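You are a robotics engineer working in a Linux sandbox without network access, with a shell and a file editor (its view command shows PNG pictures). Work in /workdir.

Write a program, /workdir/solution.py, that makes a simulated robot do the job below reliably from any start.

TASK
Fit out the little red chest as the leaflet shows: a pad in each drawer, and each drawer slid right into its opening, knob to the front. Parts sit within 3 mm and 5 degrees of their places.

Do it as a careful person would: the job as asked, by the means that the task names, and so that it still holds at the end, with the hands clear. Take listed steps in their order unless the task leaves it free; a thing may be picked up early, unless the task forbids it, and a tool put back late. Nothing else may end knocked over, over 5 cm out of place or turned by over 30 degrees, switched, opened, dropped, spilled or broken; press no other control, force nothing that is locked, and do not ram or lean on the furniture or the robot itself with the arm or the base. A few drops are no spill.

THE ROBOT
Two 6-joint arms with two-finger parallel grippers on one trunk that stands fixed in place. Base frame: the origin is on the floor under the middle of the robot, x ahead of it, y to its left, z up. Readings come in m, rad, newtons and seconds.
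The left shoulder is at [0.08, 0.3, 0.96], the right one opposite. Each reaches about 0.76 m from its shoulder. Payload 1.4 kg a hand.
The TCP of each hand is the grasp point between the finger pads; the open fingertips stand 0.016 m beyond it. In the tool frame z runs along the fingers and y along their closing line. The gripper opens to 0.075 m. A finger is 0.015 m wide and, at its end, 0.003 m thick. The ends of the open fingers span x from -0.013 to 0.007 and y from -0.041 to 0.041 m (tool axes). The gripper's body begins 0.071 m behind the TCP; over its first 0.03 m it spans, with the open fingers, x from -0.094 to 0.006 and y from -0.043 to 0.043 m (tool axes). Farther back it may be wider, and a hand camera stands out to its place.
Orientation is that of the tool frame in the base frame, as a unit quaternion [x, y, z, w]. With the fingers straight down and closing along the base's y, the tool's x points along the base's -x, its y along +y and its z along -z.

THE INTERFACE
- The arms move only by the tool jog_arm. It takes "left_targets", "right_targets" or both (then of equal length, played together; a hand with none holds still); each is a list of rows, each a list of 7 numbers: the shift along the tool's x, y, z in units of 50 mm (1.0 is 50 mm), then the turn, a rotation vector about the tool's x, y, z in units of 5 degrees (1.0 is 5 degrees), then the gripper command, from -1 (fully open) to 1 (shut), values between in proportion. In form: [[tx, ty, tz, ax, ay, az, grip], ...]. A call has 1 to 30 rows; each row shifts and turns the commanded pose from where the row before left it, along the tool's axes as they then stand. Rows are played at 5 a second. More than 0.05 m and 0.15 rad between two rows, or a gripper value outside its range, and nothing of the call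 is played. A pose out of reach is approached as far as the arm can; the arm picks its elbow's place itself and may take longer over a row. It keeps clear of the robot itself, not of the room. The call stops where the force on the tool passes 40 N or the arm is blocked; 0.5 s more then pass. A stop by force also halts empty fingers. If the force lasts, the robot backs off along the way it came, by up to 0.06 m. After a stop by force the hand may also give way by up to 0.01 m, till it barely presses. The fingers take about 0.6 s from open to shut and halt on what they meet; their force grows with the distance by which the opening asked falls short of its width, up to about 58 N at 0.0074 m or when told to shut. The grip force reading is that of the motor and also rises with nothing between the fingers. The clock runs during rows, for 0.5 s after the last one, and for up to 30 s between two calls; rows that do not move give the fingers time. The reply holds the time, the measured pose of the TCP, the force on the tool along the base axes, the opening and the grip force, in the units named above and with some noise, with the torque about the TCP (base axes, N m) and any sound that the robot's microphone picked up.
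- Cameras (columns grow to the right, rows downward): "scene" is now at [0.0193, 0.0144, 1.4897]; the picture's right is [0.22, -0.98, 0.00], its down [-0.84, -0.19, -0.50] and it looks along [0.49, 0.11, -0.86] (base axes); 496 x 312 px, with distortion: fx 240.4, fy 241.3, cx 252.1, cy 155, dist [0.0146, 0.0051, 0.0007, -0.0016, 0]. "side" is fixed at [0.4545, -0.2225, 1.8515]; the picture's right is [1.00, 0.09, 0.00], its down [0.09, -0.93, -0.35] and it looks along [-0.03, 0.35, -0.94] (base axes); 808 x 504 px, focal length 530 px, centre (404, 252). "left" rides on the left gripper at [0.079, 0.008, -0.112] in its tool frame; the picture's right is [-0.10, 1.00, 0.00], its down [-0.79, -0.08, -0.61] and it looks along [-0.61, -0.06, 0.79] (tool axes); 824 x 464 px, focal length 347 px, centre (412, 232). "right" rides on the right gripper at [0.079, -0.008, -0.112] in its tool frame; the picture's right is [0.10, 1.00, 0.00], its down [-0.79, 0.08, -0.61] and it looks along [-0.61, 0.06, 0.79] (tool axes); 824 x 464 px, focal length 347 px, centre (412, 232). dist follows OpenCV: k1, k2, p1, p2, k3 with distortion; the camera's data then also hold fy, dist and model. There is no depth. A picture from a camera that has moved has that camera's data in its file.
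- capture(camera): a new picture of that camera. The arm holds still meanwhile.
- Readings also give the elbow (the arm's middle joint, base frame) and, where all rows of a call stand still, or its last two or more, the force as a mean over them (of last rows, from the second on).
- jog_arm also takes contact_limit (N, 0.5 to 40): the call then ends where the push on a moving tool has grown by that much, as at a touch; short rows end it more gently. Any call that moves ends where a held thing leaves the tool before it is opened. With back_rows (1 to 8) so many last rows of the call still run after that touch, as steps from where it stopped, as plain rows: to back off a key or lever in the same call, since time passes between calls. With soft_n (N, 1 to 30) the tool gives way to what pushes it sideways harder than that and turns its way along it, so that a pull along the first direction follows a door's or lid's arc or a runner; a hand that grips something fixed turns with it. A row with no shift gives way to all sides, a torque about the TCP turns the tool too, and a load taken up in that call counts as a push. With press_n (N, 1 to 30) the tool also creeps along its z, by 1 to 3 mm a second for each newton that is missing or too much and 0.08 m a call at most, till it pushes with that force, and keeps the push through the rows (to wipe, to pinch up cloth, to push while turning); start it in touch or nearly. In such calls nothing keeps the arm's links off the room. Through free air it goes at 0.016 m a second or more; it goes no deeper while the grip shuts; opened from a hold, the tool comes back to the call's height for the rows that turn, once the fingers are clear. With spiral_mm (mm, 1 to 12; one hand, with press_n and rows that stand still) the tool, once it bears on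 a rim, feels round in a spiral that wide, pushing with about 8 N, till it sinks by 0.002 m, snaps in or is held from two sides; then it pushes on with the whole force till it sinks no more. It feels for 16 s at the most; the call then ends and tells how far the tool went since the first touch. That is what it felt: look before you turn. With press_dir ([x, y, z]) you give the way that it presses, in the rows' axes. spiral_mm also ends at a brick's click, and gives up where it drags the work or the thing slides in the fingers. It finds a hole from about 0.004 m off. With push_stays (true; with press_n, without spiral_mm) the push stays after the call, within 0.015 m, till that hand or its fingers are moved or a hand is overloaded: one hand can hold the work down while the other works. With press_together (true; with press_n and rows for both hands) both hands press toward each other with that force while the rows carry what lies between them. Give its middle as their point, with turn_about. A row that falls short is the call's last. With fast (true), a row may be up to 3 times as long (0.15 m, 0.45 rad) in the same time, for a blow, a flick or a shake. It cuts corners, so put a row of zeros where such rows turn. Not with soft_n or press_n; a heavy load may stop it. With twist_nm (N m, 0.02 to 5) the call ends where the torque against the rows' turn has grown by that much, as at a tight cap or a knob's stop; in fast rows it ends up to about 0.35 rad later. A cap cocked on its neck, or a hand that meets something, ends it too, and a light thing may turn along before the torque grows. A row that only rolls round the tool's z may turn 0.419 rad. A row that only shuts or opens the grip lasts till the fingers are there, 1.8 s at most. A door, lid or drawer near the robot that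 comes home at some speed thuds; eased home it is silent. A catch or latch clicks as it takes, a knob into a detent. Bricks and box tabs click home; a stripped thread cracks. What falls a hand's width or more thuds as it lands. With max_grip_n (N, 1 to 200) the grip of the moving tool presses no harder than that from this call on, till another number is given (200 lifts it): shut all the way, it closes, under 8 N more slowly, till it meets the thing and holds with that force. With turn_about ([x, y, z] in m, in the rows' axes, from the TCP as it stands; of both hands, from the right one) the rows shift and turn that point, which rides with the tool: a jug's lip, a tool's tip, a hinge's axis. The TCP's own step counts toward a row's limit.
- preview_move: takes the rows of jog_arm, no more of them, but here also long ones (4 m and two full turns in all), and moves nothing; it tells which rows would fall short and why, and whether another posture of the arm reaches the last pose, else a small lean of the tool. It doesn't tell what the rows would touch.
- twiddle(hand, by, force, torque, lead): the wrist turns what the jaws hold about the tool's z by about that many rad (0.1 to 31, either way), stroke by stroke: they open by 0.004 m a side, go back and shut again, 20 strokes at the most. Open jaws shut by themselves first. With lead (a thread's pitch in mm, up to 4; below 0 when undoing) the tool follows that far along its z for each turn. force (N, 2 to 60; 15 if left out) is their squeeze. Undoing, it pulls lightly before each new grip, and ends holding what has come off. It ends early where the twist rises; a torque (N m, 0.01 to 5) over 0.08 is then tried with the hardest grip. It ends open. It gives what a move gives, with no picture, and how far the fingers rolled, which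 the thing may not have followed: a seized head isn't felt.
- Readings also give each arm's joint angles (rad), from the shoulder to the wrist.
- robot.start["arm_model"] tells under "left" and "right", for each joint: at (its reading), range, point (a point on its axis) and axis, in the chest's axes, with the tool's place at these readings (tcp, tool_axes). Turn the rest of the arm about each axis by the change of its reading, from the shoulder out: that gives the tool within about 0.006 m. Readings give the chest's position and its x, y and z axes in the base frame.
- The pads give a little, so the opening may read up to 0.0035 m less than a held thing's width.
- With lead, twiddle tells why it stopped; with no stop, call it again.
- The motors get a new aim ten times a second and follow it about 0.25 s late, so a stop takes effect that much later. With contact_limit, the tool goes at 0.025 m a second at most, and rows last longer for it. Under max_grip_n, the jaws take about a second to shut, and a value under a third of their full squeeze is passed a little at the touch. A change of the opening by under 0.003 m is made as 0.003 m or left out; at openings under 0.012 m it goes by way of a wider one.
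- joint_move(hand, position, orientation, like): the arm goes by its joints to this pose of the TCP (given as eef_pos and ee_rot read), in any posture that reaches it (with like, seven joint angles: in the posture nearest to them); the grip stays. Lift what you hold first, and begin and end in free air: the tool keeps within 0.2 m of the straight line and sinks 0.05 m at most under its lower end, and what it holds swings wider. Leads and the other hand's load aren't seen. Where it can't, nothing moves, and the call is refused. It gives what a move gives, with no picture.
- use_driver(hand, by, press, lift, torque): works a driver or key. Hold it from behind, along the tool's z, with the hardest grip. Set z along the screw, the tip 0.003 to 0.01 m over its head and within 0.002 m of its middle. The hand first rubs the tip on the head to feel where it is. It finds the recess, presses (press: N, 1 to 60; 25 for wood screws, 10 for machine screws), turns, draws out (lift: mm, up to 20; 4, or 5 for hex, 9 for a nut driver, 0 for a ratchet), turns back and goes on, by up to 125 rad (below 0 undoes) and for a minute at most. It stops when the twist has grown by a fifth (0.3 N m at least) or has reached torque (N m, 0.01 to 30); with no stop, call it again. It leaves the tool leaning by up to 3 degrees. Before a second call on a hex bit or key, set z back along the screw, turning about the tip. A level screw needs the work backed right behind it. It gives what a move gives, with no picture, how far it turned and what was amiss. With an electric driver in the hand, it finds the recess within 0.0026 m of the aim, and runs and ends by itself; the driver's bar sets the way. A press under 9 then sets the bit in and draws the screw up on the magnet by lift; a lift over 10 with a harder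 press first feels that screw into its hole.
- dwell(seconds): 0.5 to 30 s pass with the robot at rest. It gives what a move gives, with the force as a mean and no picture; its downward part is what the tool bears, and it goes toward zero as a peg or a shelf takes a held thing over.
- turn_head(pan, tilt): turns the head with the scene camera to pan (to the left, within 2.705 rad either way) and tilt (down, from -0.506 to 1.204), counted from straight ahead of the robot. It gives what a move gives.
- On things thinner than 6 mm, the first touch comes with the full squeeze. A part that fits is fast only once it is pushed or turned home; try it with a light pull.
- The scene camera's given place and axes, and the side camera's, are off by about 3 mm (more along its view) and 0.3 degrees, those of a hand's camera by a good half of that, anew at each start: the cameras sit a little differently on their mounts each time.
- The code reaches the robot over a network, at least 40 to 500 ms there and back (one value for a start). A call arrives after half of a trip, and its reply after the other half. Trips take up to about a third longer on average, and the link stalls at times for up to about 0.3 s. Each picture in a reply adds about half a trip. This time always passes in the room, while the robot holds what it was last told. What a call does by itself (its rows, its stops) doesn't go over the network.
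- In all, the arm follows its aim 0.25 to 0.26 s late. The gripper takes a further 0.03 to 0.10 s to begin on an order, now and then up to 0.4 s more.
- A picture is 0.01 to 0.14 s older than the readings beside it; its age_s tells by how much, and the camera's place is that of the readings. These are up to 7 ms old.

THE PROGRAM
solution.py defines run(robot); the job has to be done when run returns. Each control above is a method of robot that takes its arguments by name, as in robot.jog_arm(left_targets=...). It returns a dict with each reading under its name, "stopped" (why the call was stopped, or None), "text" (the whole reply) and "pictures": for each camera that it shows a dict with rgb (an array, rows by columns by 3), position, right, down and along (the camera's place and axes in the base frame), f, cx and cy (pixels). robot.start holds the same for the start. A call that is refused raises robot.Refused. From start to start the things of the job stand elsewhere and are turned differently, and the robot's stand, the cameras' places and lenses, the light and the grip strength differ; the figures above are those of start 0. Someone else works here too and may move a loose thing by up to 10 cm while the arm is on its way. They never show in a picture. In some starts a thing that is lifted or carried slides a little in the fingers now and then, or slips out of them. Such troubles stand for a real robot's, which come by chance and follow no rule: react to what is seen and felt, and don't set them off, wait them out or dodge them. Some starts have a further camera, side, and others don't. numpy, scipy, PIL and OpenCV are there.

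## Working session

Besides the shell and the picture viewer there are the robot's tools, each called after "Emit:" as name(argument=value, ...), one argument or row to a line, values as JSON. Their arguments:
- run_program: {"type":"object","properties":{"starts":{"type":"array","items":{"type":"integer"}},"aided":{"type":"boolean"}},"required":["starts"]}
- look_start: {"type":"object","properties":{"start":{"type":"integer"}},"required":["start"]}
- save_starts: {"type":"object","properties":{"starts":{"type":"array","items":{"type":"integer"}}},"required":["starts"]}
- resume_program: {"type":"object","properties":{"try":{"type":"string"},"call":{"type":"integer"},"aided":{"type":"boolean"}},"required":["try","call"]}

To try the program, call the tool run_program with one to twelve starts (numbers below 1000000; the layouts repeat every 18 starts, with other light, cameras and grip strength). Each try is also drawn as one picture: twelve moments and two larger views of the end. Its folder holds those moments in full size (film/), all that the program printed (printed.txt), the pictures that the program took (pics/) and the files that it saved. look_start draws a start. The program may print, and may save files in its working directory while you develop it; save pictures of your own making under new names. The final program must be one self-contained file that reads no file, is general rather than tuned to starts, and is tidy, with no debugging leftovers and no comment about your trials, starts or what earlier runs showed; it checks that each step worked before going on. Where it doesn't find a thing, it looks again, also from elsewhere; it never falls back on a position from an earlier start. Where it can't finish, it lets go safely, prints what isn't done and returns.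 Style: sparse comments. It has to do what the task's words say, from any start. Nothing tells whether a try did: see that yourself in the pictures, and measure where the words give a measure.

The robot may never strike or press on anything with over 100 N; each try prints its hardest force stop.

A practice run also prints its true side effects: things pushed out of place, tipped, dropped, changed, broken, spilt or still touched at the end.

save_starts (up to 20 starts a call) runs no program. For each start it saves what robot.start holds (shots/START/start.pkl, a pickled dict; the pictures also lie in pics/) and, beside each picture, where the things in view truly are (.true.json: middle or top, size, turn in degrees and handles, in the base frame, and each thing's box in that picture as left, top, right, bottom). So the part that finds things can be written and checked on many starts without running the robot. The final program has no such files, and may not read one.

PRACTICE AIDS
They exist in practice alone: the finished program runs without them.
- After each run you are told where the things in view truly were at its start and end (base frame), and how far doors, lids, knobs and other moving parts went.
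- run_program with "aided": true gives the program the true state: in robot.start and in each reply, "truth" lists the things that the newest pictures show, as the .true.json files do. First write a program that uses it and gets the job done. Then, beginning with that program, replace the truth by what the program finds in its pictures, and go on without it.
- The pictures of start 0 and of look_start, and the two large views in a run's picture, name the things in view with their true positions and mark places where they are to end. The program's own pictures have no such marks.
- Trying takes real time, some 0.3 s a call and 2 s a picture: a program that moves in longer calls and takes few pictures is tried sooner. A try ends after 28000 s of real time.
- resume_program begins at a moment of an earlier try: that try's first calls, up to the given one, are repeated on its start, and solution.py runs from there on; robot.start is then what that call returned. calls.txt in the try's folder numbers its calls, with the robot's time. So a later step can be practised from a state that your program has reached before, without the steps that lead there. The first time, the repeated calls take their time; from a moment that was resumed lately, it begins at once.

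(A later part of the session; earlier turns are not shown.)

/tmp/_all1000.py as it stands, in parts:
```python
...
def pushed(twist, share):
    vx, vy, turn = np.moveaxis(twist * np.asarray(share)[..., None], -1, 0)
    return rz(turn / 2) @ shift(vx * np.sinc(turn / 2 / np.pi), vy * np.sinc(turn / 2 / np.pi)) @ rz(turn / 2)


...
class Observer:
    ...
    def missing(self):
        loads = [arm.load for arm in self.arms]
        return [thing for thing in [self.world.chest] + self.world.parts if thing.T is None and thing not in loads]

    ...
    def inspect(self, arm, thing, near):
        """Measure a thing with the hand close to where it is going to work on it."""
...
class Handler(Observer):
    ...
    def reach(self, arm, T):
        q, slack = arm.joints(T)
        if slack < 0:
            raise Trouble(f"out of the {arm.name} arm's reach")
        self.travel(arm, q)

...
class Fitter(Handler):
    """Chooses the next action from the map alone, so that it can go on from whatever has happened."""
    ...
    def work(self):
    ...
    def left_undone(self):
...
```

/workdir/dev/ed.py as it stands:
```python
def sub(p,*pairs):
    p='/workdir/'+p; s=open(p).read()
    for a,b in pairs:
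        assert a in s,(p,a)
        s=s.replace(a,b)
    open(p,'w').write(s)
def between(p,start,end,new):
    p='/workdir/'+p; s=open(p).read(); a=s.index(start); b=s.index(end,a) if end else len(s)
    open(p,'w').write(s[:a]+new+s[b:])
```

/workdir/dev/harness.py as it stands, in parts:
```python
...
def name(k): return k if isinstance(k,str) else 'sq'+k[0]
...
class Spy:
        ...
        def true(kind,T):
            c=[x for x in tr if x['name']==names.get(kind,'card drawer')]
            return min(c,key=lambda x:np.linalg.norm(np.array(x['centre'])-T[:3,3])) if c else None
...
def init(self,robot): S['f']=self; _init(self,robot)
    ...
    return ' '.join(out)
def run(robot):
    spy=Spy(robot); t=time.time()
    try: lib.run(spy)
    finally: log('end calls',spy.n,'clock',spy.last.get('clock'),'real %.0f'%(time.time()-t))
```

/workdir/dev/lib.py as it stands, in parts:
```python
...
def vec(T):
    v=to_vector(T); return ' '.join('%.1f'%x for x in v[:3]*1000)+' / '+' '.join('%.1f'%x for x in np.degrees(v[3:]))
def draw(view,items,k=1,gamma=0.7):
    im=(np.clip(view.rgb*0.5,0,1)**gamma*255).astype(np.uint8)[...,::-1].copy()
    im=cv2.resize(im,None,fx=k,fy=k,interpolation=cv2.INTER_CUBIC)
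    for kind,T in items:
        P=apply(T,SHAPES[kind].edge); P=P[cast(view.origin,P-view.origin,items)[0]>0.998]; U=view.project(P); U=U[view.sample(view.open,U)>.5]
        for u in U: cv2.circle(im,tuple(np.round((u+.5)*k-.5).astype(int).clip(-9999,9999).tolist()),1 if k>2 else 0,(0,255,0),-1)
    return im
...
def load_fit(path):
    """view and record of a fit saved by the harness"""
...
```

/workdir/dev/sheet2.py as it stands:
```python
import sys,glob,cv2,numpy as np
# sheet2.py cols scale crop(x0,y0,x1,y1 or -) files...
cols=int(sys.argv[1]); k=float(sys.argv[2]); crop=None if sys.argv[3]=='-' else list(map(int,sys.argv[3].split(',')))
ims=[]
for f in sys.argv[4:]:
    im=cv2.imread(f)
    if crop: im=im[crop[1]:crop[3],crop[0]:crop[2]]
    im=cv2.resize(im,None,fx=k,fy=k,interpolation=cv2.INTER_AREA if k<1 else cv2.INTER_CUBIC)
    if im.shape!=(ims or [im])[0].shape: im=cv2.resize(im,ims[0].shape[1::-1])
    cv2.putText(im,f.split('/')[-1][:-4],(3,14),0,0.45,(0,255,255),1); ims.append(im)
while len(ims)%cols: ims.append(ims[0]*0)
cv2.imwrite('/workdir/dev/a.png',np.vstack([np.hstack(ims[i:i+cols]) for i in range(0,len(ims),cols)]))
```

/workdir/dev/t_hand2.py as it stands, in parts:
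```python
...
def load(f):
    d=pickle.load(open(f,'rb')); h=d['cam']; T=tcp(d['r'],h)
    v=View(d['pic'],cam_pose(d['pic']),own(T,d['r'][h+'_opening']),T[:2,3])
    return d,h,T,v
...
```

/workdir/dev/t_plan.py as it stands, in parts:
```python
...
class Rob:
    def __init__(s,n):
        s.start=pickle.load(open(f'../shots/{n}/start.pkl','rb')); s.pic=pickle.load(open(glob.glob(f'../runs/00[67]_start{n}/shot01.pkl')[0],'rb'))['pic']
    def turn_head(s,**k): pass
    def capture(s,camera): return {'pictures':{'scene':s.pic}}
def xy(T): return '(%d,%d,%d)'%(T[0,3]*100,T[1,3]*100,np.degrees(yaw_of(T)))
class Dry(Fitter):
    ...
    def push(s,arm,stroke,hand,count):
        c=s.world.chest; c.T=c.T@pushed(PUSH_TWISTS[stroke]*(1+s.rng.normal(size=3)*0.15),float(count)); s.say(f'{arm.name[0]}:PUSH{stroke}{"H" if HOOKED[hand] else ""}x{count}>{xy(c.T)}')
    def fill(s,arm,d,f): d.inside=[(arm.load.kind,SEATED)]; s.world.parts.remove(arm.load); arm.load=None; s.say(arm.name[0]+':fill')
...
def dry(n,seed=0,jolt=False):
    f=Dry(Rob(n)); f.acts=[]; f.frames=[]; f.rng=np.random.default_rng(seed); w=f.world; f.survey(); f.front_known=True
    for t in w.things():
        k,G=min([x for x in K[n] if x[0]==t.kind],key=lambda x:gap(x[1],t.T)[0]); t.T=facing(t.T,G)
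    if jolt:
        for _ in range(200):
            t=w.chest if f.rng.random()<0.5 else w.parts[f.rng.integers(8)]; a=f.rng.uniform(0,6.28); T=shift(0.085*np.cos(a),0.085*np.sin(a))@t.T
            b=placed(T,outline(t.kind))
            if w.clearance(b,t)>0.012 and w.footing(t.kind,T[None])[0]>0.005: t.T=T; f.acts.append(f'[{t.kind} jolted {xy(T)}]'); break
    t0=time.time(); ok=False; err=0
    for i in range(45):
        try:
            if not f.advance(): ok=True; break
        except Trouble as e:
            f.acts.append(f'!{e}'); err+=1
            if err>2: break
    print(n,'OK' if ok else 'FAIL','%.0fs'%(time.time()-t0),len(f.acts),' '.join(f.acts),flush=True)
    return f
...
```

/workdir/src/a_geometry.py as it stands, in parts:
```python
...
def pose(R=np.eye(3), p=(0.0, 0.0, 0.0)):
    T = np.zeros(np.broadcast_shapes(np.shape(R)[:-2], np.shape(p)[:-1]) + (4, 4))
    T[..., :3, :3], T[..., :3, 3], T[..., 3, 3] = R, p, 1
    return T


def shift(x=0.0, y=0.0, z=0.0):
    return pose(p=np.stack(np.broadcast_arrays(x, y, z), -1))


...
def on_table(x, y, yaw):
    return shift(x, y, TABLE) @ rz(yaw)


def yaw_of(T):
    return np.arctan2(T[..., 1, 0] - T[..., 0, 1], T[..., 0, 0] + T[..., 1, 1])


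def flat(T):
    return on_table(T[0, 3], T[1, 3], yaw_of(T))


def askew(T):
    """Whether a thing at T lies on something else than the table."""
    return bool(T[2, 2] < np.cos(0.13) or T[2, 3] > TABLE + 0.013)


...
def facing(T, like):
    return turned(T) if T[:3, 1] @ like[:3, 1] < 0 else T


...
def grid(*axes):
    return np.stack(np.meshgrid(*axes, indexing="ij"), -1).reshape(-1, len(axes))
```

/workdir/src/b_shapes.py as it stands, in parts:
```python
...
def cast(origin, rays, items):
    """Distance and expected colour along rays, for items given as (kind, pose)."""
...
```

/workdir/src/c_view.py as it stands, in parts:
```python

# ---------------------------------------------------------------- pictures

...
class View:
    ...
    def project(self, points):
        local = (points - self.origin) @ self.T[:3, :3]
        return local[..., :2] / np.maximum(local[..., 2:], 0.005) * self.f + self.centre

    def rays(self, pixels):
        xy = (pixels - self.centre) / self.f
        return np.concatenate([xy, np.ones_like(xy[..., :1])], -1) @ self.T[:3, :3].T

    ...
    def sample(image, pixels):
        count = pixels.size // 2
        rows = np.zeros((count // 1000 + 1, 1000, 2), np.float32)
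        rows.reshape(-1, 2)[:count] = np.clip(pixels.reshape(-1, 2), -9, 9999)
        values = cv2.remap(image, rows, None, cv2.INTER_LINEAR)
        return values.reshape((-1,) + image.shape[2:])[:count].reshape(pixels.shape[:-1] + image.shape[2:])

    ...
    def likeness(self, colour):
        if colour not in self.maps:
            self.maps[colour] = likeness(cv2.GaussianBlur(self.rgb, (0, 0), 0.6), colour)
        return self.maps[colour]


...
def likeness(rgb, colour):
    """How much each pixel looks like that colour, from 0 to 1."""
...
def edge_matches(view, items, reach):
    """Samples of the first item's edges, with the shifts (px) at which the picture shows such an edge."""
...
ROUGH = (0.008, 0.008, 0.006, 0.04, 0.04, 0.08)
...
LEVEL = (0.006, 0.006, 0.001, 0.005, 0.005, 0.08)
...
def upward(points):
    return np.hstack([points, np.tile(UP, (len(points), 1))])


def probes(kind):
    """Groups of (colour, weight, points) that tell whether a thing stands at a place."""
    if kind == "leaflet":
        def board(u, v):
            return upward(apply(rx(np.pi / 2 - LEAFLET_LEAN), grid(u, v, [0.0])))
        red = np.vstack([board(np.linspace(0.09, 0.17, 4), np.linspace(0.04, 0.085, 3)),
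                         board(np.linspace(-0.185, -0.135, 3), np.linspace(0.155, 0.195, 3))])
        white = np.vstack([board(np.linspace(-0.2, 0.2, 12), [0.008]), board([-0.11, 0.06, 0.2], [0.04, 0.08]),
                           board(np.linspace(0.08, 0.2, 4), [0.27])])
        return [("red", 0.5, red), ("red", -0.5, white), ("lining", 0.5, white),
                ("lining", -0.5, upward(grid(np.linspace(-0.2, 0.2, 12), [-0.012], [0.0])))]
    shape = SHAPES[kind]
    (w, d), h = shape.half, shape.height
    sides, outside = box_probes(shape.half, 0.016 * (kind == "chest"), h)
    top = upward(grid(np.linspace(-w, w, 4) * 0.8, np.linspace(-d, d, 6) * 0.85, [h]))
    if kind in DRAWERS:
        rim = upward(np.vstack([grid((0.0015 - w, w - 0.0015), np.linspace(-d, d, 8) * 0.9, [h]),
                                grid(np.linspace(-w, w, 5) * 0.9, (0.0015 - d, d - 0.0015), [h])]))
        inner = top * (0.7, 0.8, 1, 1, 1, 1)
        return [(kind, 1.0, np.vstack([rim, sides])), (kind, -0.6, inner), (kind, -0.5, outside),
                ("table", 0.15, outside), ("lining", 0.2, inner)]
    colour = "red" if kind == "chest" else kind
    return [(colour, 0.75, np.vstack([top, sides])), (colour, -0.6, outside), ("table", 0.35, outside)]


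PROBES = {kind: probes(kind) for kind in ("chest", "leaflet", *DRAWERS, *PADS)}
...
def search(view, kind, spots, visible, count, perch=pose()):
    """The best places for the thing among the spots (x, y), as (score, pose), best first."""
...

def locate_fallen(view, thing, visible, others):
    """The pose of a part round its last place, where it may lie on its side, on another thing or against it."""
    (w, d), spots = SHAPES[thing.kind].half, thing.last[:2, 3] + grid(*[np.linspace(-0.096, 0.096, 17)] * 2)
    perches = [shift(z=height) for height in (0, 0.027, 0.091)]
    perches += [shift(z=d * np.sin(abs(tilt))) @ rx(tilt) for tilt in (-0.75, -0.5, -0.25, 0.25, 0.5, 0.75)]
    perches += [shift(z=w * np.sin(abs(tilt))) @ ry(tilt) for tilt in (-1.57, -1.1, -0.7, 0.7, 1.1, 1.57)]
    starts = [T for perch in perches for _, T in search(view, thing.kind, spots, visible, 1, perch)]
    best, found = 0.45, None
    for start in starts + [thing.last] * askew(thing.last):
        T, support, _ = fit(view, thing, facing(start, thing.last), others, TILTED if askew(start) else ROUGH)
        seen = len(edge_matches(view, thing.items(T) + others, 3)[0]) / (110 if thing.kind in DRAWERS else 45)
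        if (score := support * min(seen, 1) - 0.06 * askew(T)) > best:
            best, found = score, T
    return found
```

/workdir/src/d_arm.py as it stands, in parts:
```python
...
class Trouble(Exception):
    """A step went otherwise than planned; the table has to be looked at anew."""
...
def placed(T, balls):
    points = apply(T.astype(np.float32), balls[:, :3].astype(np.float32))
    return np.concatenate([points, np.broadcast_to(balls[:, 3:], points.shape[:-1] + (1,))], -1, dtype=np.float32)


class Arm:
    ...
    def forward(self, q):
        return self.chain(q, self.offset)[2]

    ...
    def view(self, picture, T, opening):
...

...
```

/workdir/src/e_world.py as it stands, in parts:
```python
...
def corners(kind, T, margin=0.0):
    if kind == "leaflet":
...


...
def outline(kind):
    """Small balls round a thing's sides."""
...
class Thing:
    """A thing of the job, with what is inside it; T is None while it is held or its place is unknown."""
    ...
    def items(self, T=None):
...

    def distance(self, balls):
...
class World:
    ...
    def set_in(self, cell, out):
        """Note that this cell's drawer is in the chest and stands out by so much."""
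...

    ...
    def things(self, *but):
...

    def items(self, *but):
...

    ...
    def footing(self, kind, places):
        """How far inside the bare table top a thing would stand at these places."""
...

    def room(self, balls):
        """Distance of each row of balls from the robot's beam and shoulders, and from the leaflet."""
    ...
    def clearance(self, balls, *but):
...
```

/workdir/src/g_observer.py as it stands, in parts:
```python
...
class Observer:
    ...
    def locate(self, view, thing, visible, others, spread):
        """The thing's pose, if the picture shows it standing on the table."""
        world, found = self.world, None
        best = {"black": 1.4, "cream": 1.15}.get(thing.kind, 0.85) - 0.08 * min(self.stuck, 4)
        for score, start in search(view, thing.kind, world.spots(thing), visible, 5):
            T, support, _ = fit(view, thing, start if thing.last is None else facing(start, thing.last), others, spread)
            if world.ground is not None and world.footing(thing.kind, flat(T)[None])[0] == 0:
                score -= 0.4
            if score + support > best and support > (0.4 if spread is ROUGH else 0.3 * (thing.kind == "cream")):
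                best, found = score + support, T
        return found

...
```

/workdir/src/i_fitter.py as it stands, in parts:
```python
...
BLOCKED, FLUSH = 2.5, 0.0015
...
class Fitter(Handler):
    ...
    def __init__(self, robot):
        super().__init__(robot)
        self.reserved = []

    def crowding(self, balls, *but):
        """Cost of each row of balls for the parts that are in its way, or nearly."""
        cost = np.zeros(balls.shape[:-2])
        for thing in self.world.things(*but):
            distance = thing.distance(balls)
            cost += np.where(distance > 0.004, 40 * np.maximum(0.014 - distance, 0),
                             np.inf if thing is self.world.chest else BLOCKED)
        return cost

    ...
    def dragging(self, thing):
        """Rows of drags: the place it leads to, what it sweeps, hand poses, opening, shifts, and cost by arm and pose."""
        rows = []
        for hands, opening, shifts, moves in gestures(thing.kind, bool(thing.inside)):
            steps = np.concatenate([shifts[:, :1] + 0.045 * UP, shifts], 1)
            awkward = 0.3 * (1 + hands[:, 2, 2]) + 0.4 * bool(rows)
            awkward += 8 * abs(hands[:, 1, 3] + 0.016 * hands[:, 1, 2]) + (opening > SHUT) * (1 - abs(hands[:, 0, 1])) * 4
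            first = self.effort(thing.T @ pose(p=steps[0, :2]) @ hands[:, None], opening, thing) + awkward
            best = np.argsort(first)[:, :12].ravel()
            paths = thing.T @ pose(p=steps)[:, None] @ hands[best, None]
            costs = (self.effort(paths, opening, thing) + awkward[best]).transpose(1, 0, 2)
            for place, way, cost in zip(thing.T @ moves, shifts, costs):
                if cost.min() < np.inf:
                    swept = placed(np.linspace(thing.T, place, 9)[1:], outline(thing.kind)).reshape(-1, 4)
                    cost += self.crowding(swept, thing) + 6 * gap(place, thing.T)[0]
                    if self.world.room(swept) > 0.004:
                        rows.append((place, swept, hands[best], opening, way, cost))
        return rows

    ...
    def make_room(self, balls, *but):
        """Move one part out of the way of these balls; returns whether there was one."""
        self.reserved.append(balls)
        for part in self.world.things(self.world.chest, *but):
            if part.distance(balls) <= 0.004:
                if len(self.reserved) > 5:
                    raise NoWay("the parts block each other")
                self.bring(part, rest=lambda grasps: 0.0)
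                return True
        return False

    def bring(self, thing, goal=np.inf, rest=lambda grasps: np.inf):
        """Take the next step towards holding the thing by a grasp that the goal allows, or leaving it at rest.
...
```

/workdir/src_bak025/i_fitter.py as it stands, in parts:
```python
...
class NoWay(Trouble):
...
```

```bash
cd /workdir/dev; sed -n '/^def cast/,$p' ../src/b_shapes.py; sed -n 1,22p ../src/b_shapes.py; cat > t_iou.py <<'EOF'
from lib import *
import random,collections
def overlap(view, items):
    kind, T = items[0]
    pixels = view.project(corners(kind, T, 0.006)).clip(0, view.size[::-1])
    pixels = grid(*np.linspace(pixels.min(0), pixels.max(0), 36).T)
    drawn = likeness(cast(view.origin, view.rays(pixels), items)[1], kind) > 0.5
    shown, seen = (view.sample(image, pixels) for image in (view.likeness(kind), view.open))
    return np.minimum(drawn, shown) @ seen / (np.maximum(drawn, shown) @ seen + 20)
if __name__=='__main__':
  for n in (167,207,260,281):
    v,d=load_fit(f'../runs/025_start113/f{n:04d}_yellow.pkl')
    t=Thing('yellow',last={167:on_table(.403,-.24,-1.6),207:on_table(.405,-.135,-1.67),260:on_table(.39,.195,-.77),281:on_table(.303,.148,-.87)}[n])
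    T=locate_fallen(v,t,v.open,d['others']); print(n,overlap(v,t.items(T)+d['others'])); cv2.imwrite(f'/tmp/o{n}.png',draw(v,t.items(T)+d['others']))
  for n in (220,297):
    v,d=load_fit(f'../runs/025_start113/f{n:04d}_yellow.pkl'); print(n,d['result'][1],overlap(v,[('yellow',d['result'][0])]+d['others']))
  fs=glob.glob('../runs/02[2-5]*/f*.pkl'); random.seed(0); random.shuffle(fs); R=collections.defaultdict(list)
  for p in fs[:1500]:
    d=pickle.load(open(p,'rb'))
    if d['spread']!=ROUGH or d['result'][1]<0.5 or d['kind']=='chest' or not isinstance(d['kind'],str): continue
    v,d=load_fit(p); t=Thing(d['kind']); t.inside=d['inside']
    R[d['kind']].append((overlap(v,t.items(d['result'][0])+d['others']),p))
  for k,r in R.items(): print(k,len(r),np.percentile([x[0] for x in r],(0,3,10,50)),min(r)[1])
EOF
python t_iou.py; python sheet2.py 2 0.9 - /tmp/o167.png /tmp/o207.png /tmp/o260.png /tmp/o281.png
```

```text
def cast(origin, rays, items):
    """Distance and expected colour along rays, for items given as (kind, pose)."""
    depth = np.full(len(rays), np.inf)
    colour = np.ones((len(rays), 3))
    for kind, T in items:
        shape = SHAPES[kind]
        o = apply(inv(T), origin)[0]
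        d = rays @ T[:3, :3] + 1e-12
        a, b = (shape.lo.min(0) - o) / d, (shape.hi.max(0) - o) / d
        near = np.flatnonzero(np.minimum(a, b).max(1) < np.maximum(a, b).min(1))
        d = d[near]
        a, b = (shape.lo - o) / d[:, None], (shape.hi - o) / d[:, None]
        enter = np.minimum(a, b)
        t = enter.max(2)
        t[(t > np.maximum(a, b).min(2)) | (t < 0)] = np.inf
        box = t.argmin(1)
        t = t.min(1)
        hit = np.flatnonzero(t < depth[near])
        axis = enter[hit, box[hit]].argmax(1)
        lit = np.clip(-np.sign(d[hit, axis]) * T[2, axis], 0, 1)[:, None] ** 2
        shade = np.ones(len(hit))
        if kind == "chest":
            p = o + t[hit, None] * d[hit]
            inside = (abs(p[:, 0]) < 0.06) & (abs(p[:, 1]) < 0.0469) & (abs(p[:, 2] - 0.0535) < 0.034)
            shade[inside] = (0.6 + 0.2 * lit[inside, 0]) * np.exp((FRONT - p[inside, 1]) / 0.04)
            lit[inside] = 0
        top, side = shape.colour[box[hit]].transpose(1, 0, 2)
        depth[near[hit]] = t[hit]
        colour[near[hit]] = (lit * top + (1 - lit) * side) * shade[:, None]
    return depth, colour

# ---------------------------------------------------------------- shapes

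# Colours of top and side faces, relative to the grey of the table top.
COLOURS = {
    "red": ((0.94, 0.56, 0.59), (0.36, 0.03, 0.06)), "gold": ((1.5, 1.2, 0.55), (0.62, 0.47, 0.06)),
    "teal": ((0.9, 1.43, 1.33), (0.28, 0.68, 0.58)), "yellow": ((1.6, 1.52, 1.04), (0.79, 0.7, 0.26)),
    "pink": ((1.72, 1.31, 1.46), (0.84, 0.5, 0.58)), "purple": ((1.4, 1.27, 1.58), (0.63, 0.5, 0.68)),
    "cream": ((1.52, 1.45, 1.3), (0.84, 0.77, 0.66)), "black": ((0.28, 0.26, 0.26), (0.14, 0.12, 0.11)),
    "lining": ((1.35, 1.33, 1.33), (1.16, 1.13, 1.1)), "bevel": ((0.28, 0.26, 0.26),) * 2,
}
# The leaflet's order: lower left, lower right, upper left, upper right.
DRAWERS = ("teal", "yellow", "pink", "purple")
PADS = ("black", "black", "cream", "cream")
CELL_X, CELL_Z, CELL_HALF, CELL_HEIGHT = 0.03075, (0.020, 0.0555), 0.02875, 0.0315
FRONT = -0.047


class Shape:
    """A thing made of coloured boxes (colour, x0, x1, y0, y1, z0, z1 in mm)."""

    def __init__(self, half, height, boxes):
167 0.6647485
207 0.43803945
260 0.2003892
281 0.25729144
220 0.23268505512262333 0.38326803
297 0.29504224325114026 0.36890763
purple 48 [0.62 0.64 0.66 0.78] ../runs/024_start12/f0719_purple.pkl
teal 54 [0.5  0.54 0.58 0.77] ../runs/022_start3/f0034_teal.pkl
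yellow 49 [0.58 0.62 0.64 0.74] ../runs/025_start115/f0235_yellow.pkl
pink 29 [0.51 0.6  0.71 0.76] ../runs/024_start7/f0402_pink.pkl
black 88 [0.33 0.51 0.75 0.85] ../runs/025_start118/f0260_black.pkl
cream 25 [0.64 0.64 0.71 0.84] ../runs/024_start3/f0044_cream.pkl
```

View /workdir/dev/a.png

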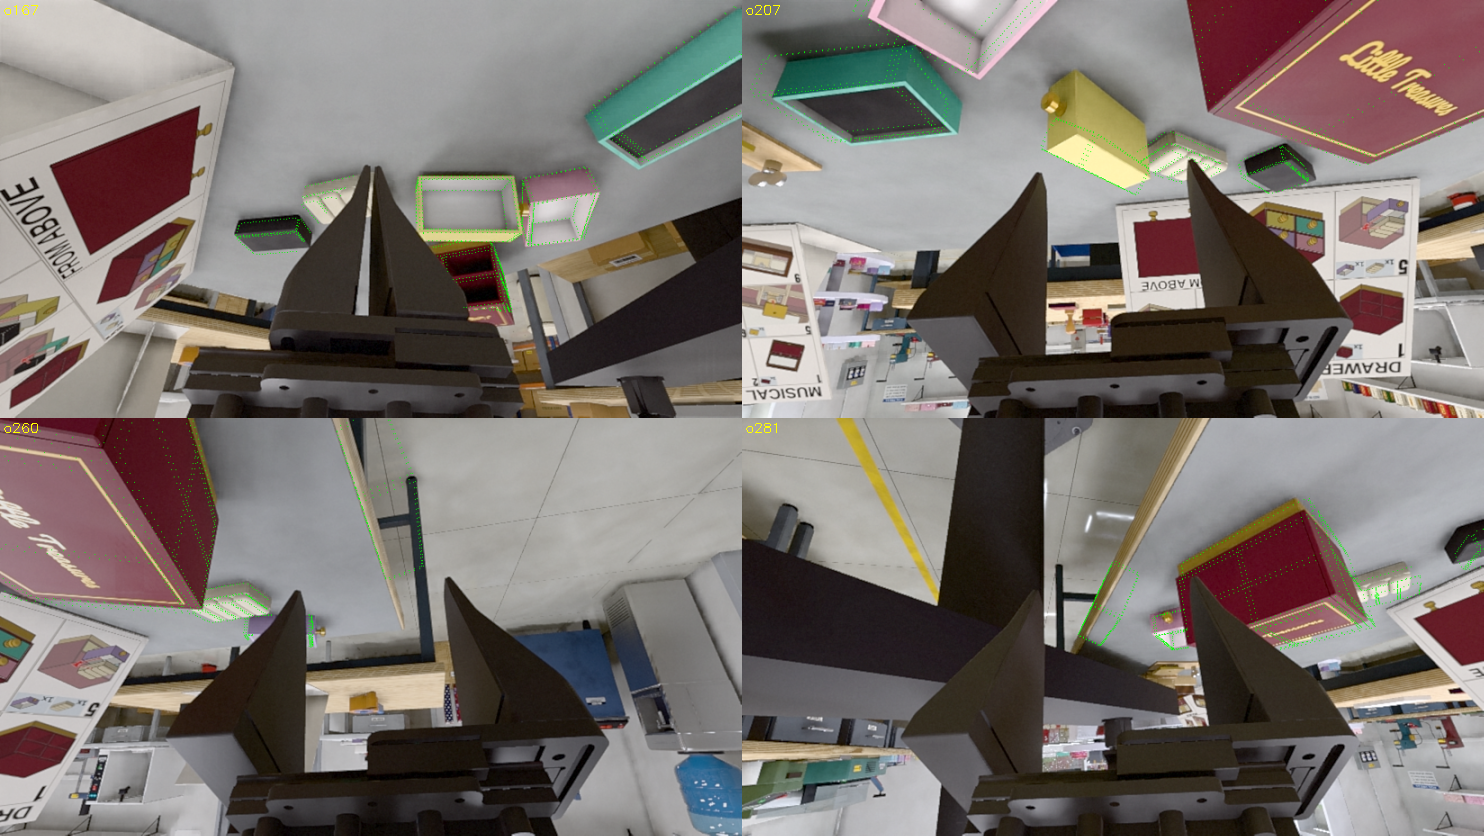

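```bash
cd /workdir/dev; cat > /tmp/e2.py <<'EOF'
import sys; sys.path.insert(0,'/workdir/dev')
from ed import *
sub('src/c_view.py',('''def locate_fallen''','''def overlap(view, items):
    """How well the first item's colour fills its outline in the picture, and keeps within it."""
    kind, T = items[0]
    pixels = view.project(corners(kind, T, 0.006)).clip(0, view.size[::-1])
    pixels = grid(*np.linspace(pixels.min(0), pixels.max(0), 36).T)
    colour = PROBES[kind][0][0]
    drawn = likeness(cast(view.origin, view.rays(pixels), items)[1], colour) > 0.5
    shown, seen = (view.sample(image, pixels) for image in (view.likeness(colour), view.open))
    return np.minimum(drawn, shown) @ seen / (np.maximum(drawn, shown) @ seen + 20)


def locate_fallen'''),
('''    best, found = 0.45, None
    for start in starts''','''    best, found = 0.95, None
    for start in starts'''),
('''        seen = len(edge_matches(view, thing.items(T) + others, 3)[0]) / (110 if thing.kind in DRAWERS else 45)
        if (score := support * min(seen, 1) - 0.06 * askew(T)) > best:
''','''        if support > 0.4 and (score := support + overlap(view, thing.items(T) + others) - 0.08 * askew(T)) > best:
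'''),
('''    top = upward(grid(np.linspace(-w, w, 4) * 0.8, np.linspace(-d, d, 6) * 0.85, [h]))
''','''    top = upward(grid(np.linspace(-w, w, 4) * 0.8, np.linspace(-d, d, 6) * 0.85, [h]))
    sides = np.vstack([sides, top * (1, 1, 0, 1, 1, -1)])
'''))
sub('src/g_observer.py',('''            if score + support > best and support > (0.4 if spread is ROUGH else 0.3 * (thing.kind == "cream")):
''','''            sure = spread is LEVEL or min(support, overlap(view, thing.items(T) + others)) > 0.4
            if sure and score + support > best and support > 0.3 * (thing.kind == "cream"):
'''))
EOF
python /tmp/e2.py; python - <<'EOF'
from lib import *
for n in (167,207,260,281):
    v,d=load_fit(f'../runs/025_start113/f{n:04d}_yellow.pkl')
    t=Thing('yellow',last={167:on_table(.403,-.24,-1.6),207:on_table(.405,-.135,-1.67),260:on_table(.39,.195,-.77),281:on_table(.303,.148,-.87)}[n])
    T=locate_fallen(v,t,v.open,d['others']); print(n,None if T is None else (vec(T),T[2,:3],overlap(v,t.items(T)+d['others'])))
import random
fs=glob.glob('../runs/02[2-5]*/f*chest.pkl'); random.seed(0); random.shuffle(fs); r=[]
for p in fs[:300]:
    d=pickle.load(open(p,'rb'))
    if d['spread']!=ROUGH or d['result'][1]<0.5: continue
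    v,d=load_fit(p); t=Thing(d['kind']); t.inside=d['inside']; r.append(overlap(v,t.items(d['result'][0])+d['others']))
print(len(r),np.percentile(r,(0,3,10,50)))
EOF
grep -l "level" ../runs/02*/log.txt
```

```text
167 ('404.8 -134.5 767.3 / 62.1 56.5 -80.5', array([-0.97, -0.01,  0.25]), np.float32(0.6647485))
207 None
260 None
281 None
292 [0.36 0.46 0.56 0.7 ]
../runs/022_start12/log.txt
../runs/022_start2/log.txt
../runs/022_start4/log.txt
../runs/025_start113/log.txt
../runs/025_start123/log.txt
```

```bash
cd /workdir/dev; python - <<'EOF'
from lib import *
v,d=load_fit(f'../runs/025_start113/f0207_yellow.pkl'); print([ (t['centre'],t['yaw'],t['tilt']) for t in d['truth'] if t['tilt']>5])
t=Thing('yellow',last=on_table(.405,-.135,-1.67)); spots=t.last[:2, 3] + grid(*[np.linspace(-0.096, 0.096, 17)] * 2)
ims=[]
for tilt in (-1.57,-1.1,1.1,1.57):
    for sc,S in search(v,'yellow',spots,v.open,2,shift(z=0.028*np.sin(abs(tilt)))@ry(tilt)):
        for sp in (TILTED,ROUGH):
            T,sup,_=fit(v,t,facing(S,t.last),d['others'],sp); print(tilt,'%.2f'%sc,S[:3,3],S[:3,2],'>',T[:3,3],T[:3,2],'%.2f %.2f'%(sup,overlap(v,t.items(T)+d['others'])))
EOF
```

```text
[([0.397, -0.154, 0.768], 5.0, 90)]
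-1.57 0.59 [ 0.4  -0.15  0.77] [ 0.82 -0.57  0.  ] > [ 0.41 -0.17  0.77] [ 0.88 -0.47  0.1 ] 0.21 0.55
-1.57 0.59 [ 0.4  -0.15  0.77] [ 0.82 -0.57  0.  ] > [ 0.41 -0.16  0.77] [ 0.81 -0.59  0.01] 0.20 0.62
-1.57 0.59 [ 0.41 -0.14  0.77] [-0.23 -0.97  0.  ] > [ 0.41 -0.14  0.77] [-0.07 -1.    0.02] 0.87 0.87
-1.57 0.59 [ 0.41 -0.14  0.77] [-0.23 -0.97  0.  ] > [ 0.41 -0.14  0.77] [-0.08 -1.    0.02] 0.87 0.87
-1.1 0.68 [ 0.41 -0.13  0.76] [-0.37 -0.81  0.45] > [ 0.41 -0.14  0.77] [-0.07 -1.    0.02] 0.88 0.87
-1.1 0.68 [ 0.41 -0.13  0.76] [-0.37 -0.81  0.45] > [ 0.41 -0.13  0.77] [-0.36 -0.81  0.46] 0.19 0.56
-1.1 0.64 [ 0.4  -0.16  0.76] [ 0.85 -0.28  0.45] > [ 0.4  -0.17  0.78] [ 0.95 -0.21  0.21] 0.24 0.46
-1.1 0.64 [ 0.4  -0.16  0.76] [ 0.85 -0.28  0.45] > [ 0.4  -0.17  0.77] [ 0.86 -0.27  0.43] 0.23 0.44
1.1 0.60 [ 0.42 -0.16  0.76] [ 0.89 -0.09  0.45] > [ 0.42 -0.16  0.77] [ 0.88 -0.11  0.47] 0.12 0.38
1.1 0.60 [ 0.42 -0.16  0.76] [ 0.89 -0.09  0.45] > [ 0.42 -0.16  0.77] [ 0.88 -0.09  0.46] 0.10 0.38
1.1 0.53 [ 0.38 -0.2   0.76] [0.85 0.28 0.45] > [ 0.38 -0.19  0.76] [0.86 0.27 0.43] 0.12 0.33
1.1 0.53 [ 0.38 -0.2   0.76] [0.85 0.28 0.45] > [ 0.38 -0.19  0.76] [0.85 0.28 0.45] 0.11 0.33
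1.57 0.60 [ 0.38 -0.18  0.77] [0.73 0.68 0.  ] > [ 0.38 -0.18  0.77] [ 0.77  0.64 -0.  ] 0.16 0.55
1.57 0.60 [ 0.38 -0.18  0.77] [0.73 0.68 0.  ] > [ 0.38 -0.18  0.77] [0.74 0.68 0.  ] 0.14 0.57
1.57 0.55 [ 0.45 -0.17  0.77] [0.55 0.83 0.  ] > [ 0.45 -0.18  0.77] [0.58 0.81 0.  ] 0.20 0.49
1.57 0.55 [ 0.45 -0.17  0.77] [0.55 0.83 0.  ] > [ 0.45 -0.18  0.77] [0.56 0.83 0.  ] 0.19 0.48
```

```bash
cd /workdir/dev; sed -i 's/for _, T in search(view, thing.kind, spots, visible, 1, perch)\]/for _, T in search(view, thing.kind, spots, visible, 2, perch)]/' ../src/c_view.py; cat > t_fuzz.py <<'EOF'
# planner and paths against an ideal arm, with noise, slips, drops and a moved thing
from lib import *
import lib,traceback,io
K=pickle.load(open('/workdir/dev/kinds.pkl','rb'))
class Rob:
    Refused=KeyboardInterrupt
    def __init__(s,n):
        s.start=pickle.load(open(f'../shots/{n}/start.pkl','rb')); s.pic=pickle.load(open(glob.glob(f'../runs/00[67]_start{n}/shot01.pkl')[0],'rb'))['pic']
    def turn_head(s,**k): pass
    def capture(s,camera): return {'pictures':{'scene':s.pic}}
def xy(T): return '(%d,%d,%d)'%(T[0,3]*1000,T[1,3]*1000,np.degrees(yaw_of(T)))
G={}
def follow(a,corners,pace,free=True): a.q=a.aim=np.array(corners[-1])
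def grip(a,span): a.span=span; a.opening=span if span>0 else 0.0 if G.get('dropped') else 0.055 if G['kind'] in DRAWERS else 0.04
Arm.follow=follow; Arm.grip=grip; Arm.look=lambda a:None; Arm.park=lambda a:None
lib.knob_lead=lambda *a:1.0
SIG=np.array([0.01,0.018,0.025,0.045,0.035,0.055,0.005,0.005,0.002])
class Dry(Fitter):
    live=False
    def say(s,t): s.acts.append(t)
    def n(s,*k): return s.rng.normal(size=len(k))*k
    def free(s,t,T,m=0.002): return s.world.clearance(placed(T,outline(t.kind)),t)>m-0.003 and s.world.footing(t.kind,T[None])[0]>0
    def jitter(s,t,*k):
        for _ in range(5):
            x,y,a=s.n(*k); T=flat(t.T)@shift(x,y)@rz(a)
            if s.free(t,T): t.T=T; return
    def survey(s):
        if not s.live: return super().survey()
        for t in s.missing(): t.T=flat(t.last)
        if s.jolt is not None and len(s.acts)>=s.jolt:
            s.jolt=None; w=s.world
            for _ in range(200):
                t=w.chest if s.rng.random()<0.35 and not w.out else w.parts[s.rng.integers(len(w.parts))]; a=s.rng.uniform(0,6.28); d=s.rng.uniform(0.05,0.1); T=shift(d*np.cos(a),d*np.sin(a))@t.T@rz(s.n(0.3)[0])
                if s.free(t,T,0.012) and w.room(placed(T,outline(t.kind)))>0.012 and np.hypot(T[0,3]-.08,abs(T[1,3])-.3)<0.67 and T[0,3]>0.2: t.T=T; s.say(f'[{t.kind} jolted {xy(T)}]'); break
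    def seek(s,t):
        if not s.live: return super().seek(t)
        t.T=flat(t.last)
    def review(s,v):
        if not s.live: super().review(v)
    def find(s,*a):
        if not s.live: super().find(*a)
    def measure(s,arm,view,t): s.jitter(t,0.001,0.001,0.012); arm.offset=0.85*arm.offset+0.15*s.true[arm.name]+s.n(*SIG)*0.06
    def regard(s,arm,view):
        if s.rng.random()<0.03*s.slippy:
            y,z,a=s.n(0.004,0.006,0.1); arm.held=arm.held@shift(0,y,-abs(z))@rx(a); s.say('[slip]')
    def sight(s,arm): return inv(s.world.chest.T)@arm.pose@arm.held
    def check_pad(s,*a): pass
    def gauge(s,arm,near): s.inspect(arm,s.world.chest,near)
    def find_front(s): s.front_known=True
    def travel(s,arm,goal):
        q0=arm.q; super().travel(arm,goal)
        if arm.load and s.rng.random()<0.04*s.slippy:
            t=arm.load
            for _ in range(30):
                q=q0+(goal-q0)*s.rng.random(); T=flat(arm.forward(q)@arm.held)@shift(*s.n(0.012,0.012))@rz(s.n(0.25)[0])
                if s.free(t,T): t.last,arm.load=T,None; arm.opening=0.0; s.say(f'[dropped {xy(T)}]'); raise Trouble('dropped')
    def pick(s,arm,t,g): G['kind']=t.kind; s.say(f'{arm.name[0]}:pick {t.kind}{xy(t.T)}'); super().pick(arm,t,g)
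    def put(s,arm,place): t=arm.load; s.say(f'put{xy(place)}'); super().put(arm,place); s.jitter(t,0.003,0.003,0.03)
    def drag(s,arm,t,hand,o,sh,place):
        G['kind']=t.kind; T0=t.T; s.say(f'{arm.name[0]}:{"TUG" if o>SHUT else "DRAG"} {t.kind}{xy(T0)}>{xy(place)}'); super().drag(arm,t,hand,o,sh,place)
        T=pose(p=(T0-place)[:3,3]*s.rng.uniform(-0.03,0.2))@place
        if s.free(t,T): t.T=T
        s.jitter(t,0.004,0.004,0.15)
    def push(s,arm,stroke,hand,count):
        c=s.world.chest; T0=c.T; s.say(f'{arm.name[0]}:PUSH{stroke}{"H" if HOOKED[hand] else ""}x{count}'); super().push(arm,stroke,hand,count)
        c.T=T0@pushed(PUSH_TWISTS[stroke]*(1+s.n(.15,.15,.15)),float(count)); s.say(xy(c.T))
    def fill(s,arm,d,f): s.say('fill'); super().fill(arm,d,f)
    def slide(s,arm,cell,sl):
        s.say('slide')
        if s.rng.random()<0.06: s.reach(arm,s.world.chest.T@sl[0]@inv(arm.held)); raise Trouble('missed')
        super().slide(arm,cell,sl)
    def poke(s,arm,cell,style): s.say(arm.name[0]+':poke'); super().poke(arm,cell,style); s.world.set_in(cell,0.0)
    def let_go(s,arm): s.say('LETGO'); super().let_go(arm)
def dry(n,seed):
    f=Dry(Rob(n)); f.acts=[]; f.rng=np.random.default_rng(seed*100+n); w=f.world
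    for a in f.arms: a.q=a.aim=PARK.copy()
    f.survey(); f.live=True
    for t in w.things():
        k,T=min([x for x in K[n] if x[0]==t.kind],key=lambda x:gap(x[1],t.T)[0]); t.T=facing(t.T,T)
    f.true={a.name:f.n(*SIG)*0.8 for a in f.arms}
    f.jolt=int(f.rng.choice([0,0,0,2,8])) if seed%2 else None; f.slippy=seed%3==2
    lib.print=lambda *a:f.say('!<'+str(a[-1])+'>')
    t0=time.time()
    try: f.work()
    except Exception: f.say(traceback.format_exc())
    print(n,'s%d'%seed,'FAIL' if list(f.left_undone()) else 'OK','%.0fs'%(time.time()-t0),len(f.acts),'!%d'%sum(a[0]=='!' for a in f.acts),' '.join(f.acts),flush=True)
    return f
if __name__=='__main__':
    for seed in map(int,sys.argv[1].split(',')):
        for n in map(int,sys.argv[2:]): dry(n,seed)
EOF
export OMP_NUM_THREADS=1; (timeout 550 python t_fuzz.py 0 4 13 & timeout 550 python t_fuzz.py 0 5 10; wait)
```

```text
5 s0 OK 28s 41 !0 r:pick black(501,-313,-132) fill l:DRAG purple(659,204,-152)>(621,237,-152) l:DRAG black(631,-43,-108)>(630,-82,-73) l:pick yellow(595,130,-107) put(418,-81,-143) l:TUG cream(714,11,-153)>(616,96,-153) l:PUSH10x2 (493,34,34) l:PUSH3Hx2 (451,95,34) l:PUSH10x1 (460,73,7) r:pick yellow(414,-79,-140) put(420,-215,34) r:pick teal(258,-251,-39) put(272,-263,-11) r:pick teal(272,-260,-12) slide r:poke r:pick black(628,-80,-74) fill r:pick yellow(430,-211,33) put(424,-218,12) r:pick yellow(423,-220,9) slide r:poke r:pick cream(525,-150,-78) fill l:pick pink(311,-115,-165) put(348,-210,-154) r:pick pink(354,-211,-153) slide r:poke l:pick cream(619,93,-162) fill l:pick purple(626,235,-144) put(348,-156,-136) r:pick purple(347,-157,-140) slide r:poke
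4 s0 OK 29s 44 !0 r:DRAG teal(202,-175,36)>(277,-186,36) r:pick black(375,-311,-137) fill l:TUG black(650,50,-157)>(604,69,-157) l:TUG cream(728,174,-119)>(699,166,-119) l:TUG cream(701,163,-124)>(684,139,-124) l:pick yellow(522,157,-140) put(448,-123,-112) r:PUSH1x1 (478,53,48) l:PUSH7x2 (405,5,18) r:pick yellow(452,-123,-114) put(415,-324,-164) r:pick pink(322,-92,-139) put(317,-367,22) r:pick cream(398,-187,-111) put(486,-248,-158) r:pick teal(276,-188,45) put(278,-211,13) r:pick teal(280,-211,15) slide r:poke l:pick black(610,75,-163) put(310,-140,-159) r:pick black(316,-141,-162) fill r:pick yellow(411,-326,-165) slide r:poke r:pick cream(484,-248,-160) fill r:pick pink(322,-372,21) put(343,-319,-10) r:pick pink(349,-321,-9) slide r:poke l:pick cream(682,137,-123) fill l:pick purple(605,234,32) put(284,-119,10) r:pick purple(285,-118,7) slide r:poke
13 s0 OK 14s 24 !0 r:pick black(579,-295,-64) fill l:pick yellow(377,169,-88) put(344,226,-142) r:pick teal(447,-256,-92) slide l:poke l:pick black(531,191,84) fill l:pick yellow(340,222,-141) slide l:poke r:pick cream(506,-102,-104) fill l:pick pink(382,-115,-143) slide l:poke l:pick cream(553,333,-70) fill l:pick purple(398,299,47) put(420,279,-7) l:pick purple(423,283,-10) slide l:poke
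10 s0 OK 23s 35 !0 r:pick black(515,-384,-77) fill l:DRAG yellow(220,-75,-6)>(243,-56,-6) l:PUSH7x1 (476,-123,47) r:pick cream(460,-275,-58) put(475,-460,-92) l:PUSH10x2 (498,-179,-4) r:pick teal(294,-410,-94) put(308,-423,-49) r:pick teal(309,-422,-49) slide r:poke l:pick black(480,37,-82) fill l:pick yellow(246,-59,-9) put(281,-71,9) r:pick yellow(279,-76,9) slide r:poke r:pick cream(475,-456,-90) fill r:pick pink(290,-236,130) put(311,-217,8) r:pick pink(311,-216,5) slide r:poke l:pick cream(483,154,-93) fill l:pick purple(306,74,-55) put(319,68,28) r:pick purple(315,68,28) slide r:poke
```

```bash
cd /workdir/dev; cat > fuzz.sh <<'EOF'
# fuzz.sh seeds : all layouts on two cores
export OMP_NUM_THREADS=1
cd /workdir/dev
python t_fuzz.py $1 0 1 2 3 4 5 6 7 > /tmp/f0.txt 2>&1 &
python t_fuzz.py $1 8 9 10 11 12 13 14 15 16 17 > /tmp/f1.txt 2>&1; wait
cat /tmp/f0.txt /tmp/f1.txt > /tmp/fuzz.txt; echo "ok $(grep -c ' OK ' /tmp/fuzz.txt) fail $(grep -c ' FAIL ' /tmp/fuzz.txt)"
grep -o '!<[^>]*>' /tmp/fuzz.txt | sed -E 's/teal|yellow|pink|purple|black|cream|left|right/X/g' | sort | uniq -c | sort -rn
awk '$3=="FAIL"{print $1,$2,$5,$6}' /tmp/fuzz.txt | tr '\n' ';'
EOF
bash fuzz.sh 0,1,2,3,4,5
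```

```text
Still running in the background as job /tmp/bash_jobs.1000/709b6f6e887d (pid 7802).
```

```bash
ps aux | grep t_fuzz | head; wc -l /tmp/f0.txt /tmp/f1.txt; ls /tmp/bash_jobs.1000/709b6f6e887d; cat /tmp/bash_jobs.1000/709b6f6e887d/stdout
```

```text
agent     8033  0.0  0.0   4320  2656 ?        S    11:04   0:00 grep t_fuzz
   25 /tmp/f0.txt
   30 /tmp/f1.txt
   55 total
pid
stderr
stdout
waiter
```

```bash
pkill -f t_fuzz; cd /workdir/dev; sed -i 's/    f=Dry(Rob(n)); f.acts=\[\]; f.rng/    Arm.window.cache_clear(); f=Dry(Rob(n)); f.acts=[]; f.rng/' t_fuzz.py; cat /tmp/f0.txt /tmp/f1.txt > /tmp/fuzz.txt; awk '{printf "%s%s:%s/%s/%s%s ",$1,$2,$3=="OK"?"":"FAIL",$4,$5,$6}' /tmp/fuzz.txt; echo; grep -o '!<[^>]*>' /tmp/fuzz.txt | sed -E 's/teal|yellow|pink|purple|black|cream|left|right/X/g' | sort | uniq -c | sort -rn; grep FAIL /tmp/fuzz.txt | cut -c1-1500
```

```text
0s0:/28s/45!0 1s0:/24s/38!0 2s0:/16s/26!0 3s0:/22s/38!0 4s0:/27s/44!0 5s0:/29s/41!0 6s0:/20s/34!1 7s0:/21s/34!0 0s1:/26s/45!0 1s1:/23s/35!0 2s1:/14s/27!0 3s1:/21s/42!0 4s1:/27s/45!0 5s1:/25s/47!1 6s1:/16s/31!0 7s1:/18s/37!0 0s2:/25s/47!0 1s2:/23s/46!3 2s2:/15s/31!1 3s2:/23s/48!2 4s2:/24s/53!3 5s2:/26s/49!1 6s2:/67s/53!11 7s2:/20s/38!0 0s3:/866s/40!0 8s0:/19s/30!0 9s0:/16s/29!0 10s0:/23s/35!0 11s0:/16s/26!0 12s0:/23s/41!2 13s0:/13s/24!0 14s0:/17s/30!1 15s0:/18s/30!0 16s0:/21s/30!0 17s0:/24s/35!0 8s1:/16s/29!0 9s1:/17s/30!0 10s1:/23s/42!0 11s1:/16s/32!1 12s1:/18s/34!0 13s1:/13s/27!0 14s1:/14s/31!1 15s1:/14s/31!1 16s1:/17s/30!0 17s1:/16s/33!1 8s2:/18s/32!0 9s2:/16s/34!1 10s2:/23s/44!1 11s2:/14s/27!0 12s2:/22s/47!2 13s2:/13s/28!1 14s2:/13s/27!0 15s2:/34s/39!5 16s2:/20s/30!0 17s2:/21s/33!1 
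     15 !<dropped>
     13 !<missed>
      8 !<no way to get a pad into the X drawer>
      4 !<the parts block each other>
      1 !<out of the X arm's reach>
```

```bash
cd /workdir/dev; grep -E "^(6 s2|15 s2) " /tmp/fuzz.txt; nohup bash fuzz.sh 3,4,5,7,8,11 > /tmp/fz.out 2>&1 &
```

```text
6 s2 OK 67s 53 !11 r:pick black(551,-288,-61) fill l:pick black(521,190,-75) [slip] put(353,69,-130) r:PUSH11x1 (535,111,-173) r:pick teal(390,-240,72) put(341,-182,173) l:pick teal(339,-182,173) slide !<missed> put(525,261,-140) l:pick teal(521,261,-140) slide l:poke l:pick black(356,70,-131) fill l:pick yellow(402,189,-87) slide l:poke r:pick cream(565,-181,-99) fill l:pick pink(449,-62,-99) slide !<missed> put(525,279,-59) l:pick pink(526,277,-60) slide l:poke l:pick cream(677,292,-112) put(373,166,-68) l:pick cream(368,162,-70) fill [dropped (368,347,-107)] !<dropped> !<no way to get a pad into the purple drawer> !<no way to get a pad into the purple drawer> !<no way to get a pad into the purple drawer> !<no way to get a pad into the purple drawer> !<no way to get a pad into the purple drawer> !<no way to get a pad into the purple drawer> !<no way to get a pad into the purple drawer> !<no way to get a pad into the purple drawer> l:DRAG purple(348,285,-107)>(382,218,-107) l:pick cream(368,347,-107) fill l:pick purple(372,218,-112) put(341,191,168) [slip] l:pick purple(342,184,166) slide l:poke
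15 s2 OK 34s 39 !5 r:pick black(577,-225,-94) fill [dropped (423,-287,-103)] !<dropped> l:pick black(554,208,-78) put(382,-15,-121) r:pick black(379,-17,-120) fill !<the parts block each other> !<the parts block each other> !<the parts block each other> !<the parts block each other> r:DRAG teal(452,-233,-99)>(551,-249,-99) r:pick teal(552,-250,-98) put(407,-15,-129) l:pick teal(399,-16,-129) slide l:poke r:pick black(423,-287,-103) fill l:pick purple(385,264,176) put(389,306,-40) l:pick yellow(347,129,-124) put(337,57,-166) l:pick yellow(336,58,-166) slide l:poke r:pick cream(500,-146,-98) fill l:pick pink(358,-118,-109) put(341,-113,171) l:pick pink(339,-111,169) slide l:poke l:pick cream(547,302,-67) fill l:pick purple(390,311,-40) slide l:poke
```

```bash
cd /workdir/dev; cat > /tmp/e3.py <<'EOF'
import sys; sys.path.insert(0,'/workdir/dev')
from ed import *
sub('src/i_fitter.py',("""        super().__init__(robot)
        self.reserved = []
""","""        super().__init__(robot)
        self.reserved, self.fixed = [], []
"""),
("""            cost += np.where(distance > 0.004, 40 * np.maximum(0.014 - distance, 0),
                             np.inf if thing is self.world.chest else BLOCKED)
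""","""            cost += np.where(distance > 0.004, 40 * np.maximum(0.014 - distance, 0),
                             np.inf if thing in self.fixed else BLOCKED)
"""),
("""        rows = []
        for hands, opening""","""        rows, rim = [], outline(thing.kind)
        # A part that already touches another may slide along it.
        rim = rim - (0, 0, 0, np.clip(0.006 - self.world.clearance(placed(thing.T, rim), thing), 0, 0.0065))
        for hands, opening"""),
("swept = placed(np.linspace(thing.T, place, 9)[1:], outline(thing.kind)).reshape(-1, 4)","swept = placed(np.linspace(thing.T, place, 9)[1:], rim).reshape(-1, 4)"),
("""        self.reserved.append(balls)
        for part in self.world.things(self.world.chest, *but):
            if part.distance(balls) <= 0.004:
                if len(self.reserved) > 5:
                    raise NoWay("the parts block each other")
                self.bring(part, rest=lambda grasps: 0.0)
                return True
        return False
""","""        self.reserved.append(balls)
        parts = [part for part in self.world.things(self.world.chest, *but) if part.distance(balls) <= 0.004]
        if parts:
            self.fixed += but
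            self.bring(parts[self.random.integers(len(parts)) if self.stuck else 0], rest=lambda grasps: 0.0)
        return bool(parts)
"""),
("""        self.reserved = []
        if fallen""","""        self.reserved, self.fixed = [], [world.chest]
        if fallen"""))
EOF
python /tmp/e3.py; sleep 420; cat /tmp/f0.txt /tmp/f1.txt | awk '{printf "%s%s:%s/%s/%s%s ",$1,$2,$3=="OK"?"":"FAIL",$4,$5,$6}'; free -m
```

```text
0s3:/21s/40!0 1s3:/18s/35!0 2s3:/13s/27!0 3s3:/27s/47!0 4s3:/21s/41!1 5s3:/27s/47!1 6s3:/19s/33!0 7s3:/21s/41!1 0s4:/22s/37!0 1s4:/22s/36!0 2s4:/14s/26!0 3s4:/21s/38!0 4s4:/35s/57!1 5s4:/27s/43!0 6s4:/19s/30!0 8s3:/17s/31!0 9s3:/16s/35!1 10s3:/20s/42!1 11s3:/15s/29!0 12s3:/19s/37!0 13s3:/12s/25!0 14s3:/13s/27!0 15s3:/19s/33!0 16s3:/20s/31!0 17s3:/24s/36!0 8s4:/18s/30!0 9s4:/17s/29!0 10s4:/22s/35!0 11s4:/15s/26!0 12s4:/19s/34!0 13s4:/13s/24!0 14s4:/15s/26!0 15s4:/17s/30!0                total        used        free      shared  buff/cache   available
Mem:            3984         636        3178          13         406        3348
Swap:              0           0           0
```

```bash
cd /workdir/dev; cat > /tmp/e4.py <<'EOF'
import sys; sys.path.insert(0,'/workdir/dev')
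from ed import *
sub('dev/harness.py',("""def run(robot):
    spy=Spy(robot); t=time.time()
""","""def resumed(spy):
    \"\"\"a resumed try lacks the start's pictures, and what the map knew\"\"\"
    import json
    start=dict(spy.r.dwell(seconds=0.5)); start['pictures']={c:spy.r.capture(camera=c)['pictures'][c] for c in SIDE}; spy.start=start
    def init2(self,robot):
        init(self,robot); w=self.world; plan=json.load(open('/workdir/dev/resume.json'))
        for i in plan['filled']:
            w.drawers[i].inside=[(PADS[i],SEATED)]; w.parts.remove([p for p in w.parts if p.kind==PADS[i]][0])
        for i in range(plan.get('in',0)): w.set_in(i,0.0)
        for k,p in plan.get('last',{}).items(): [t for t in w.parts if t.kind==k][0].last=on_table(*p)
    Fitter.__init__=init2
def run(robot):
    spy=Spy(robot); t=time.time()
    if robot.start.get('clock',0)>1: resumed(spy)
"""))
EOF
python /tmp/e4.py; echo '{"filled":[0],"last":{"yellow":[0.403,-0.24,-1.6]}}' > resume.json; echo '[]' > inject.json; cat ../solution.py
```

```text
import sys
sys.path.insert(0,'/workdir/dev')
from harness import run
```

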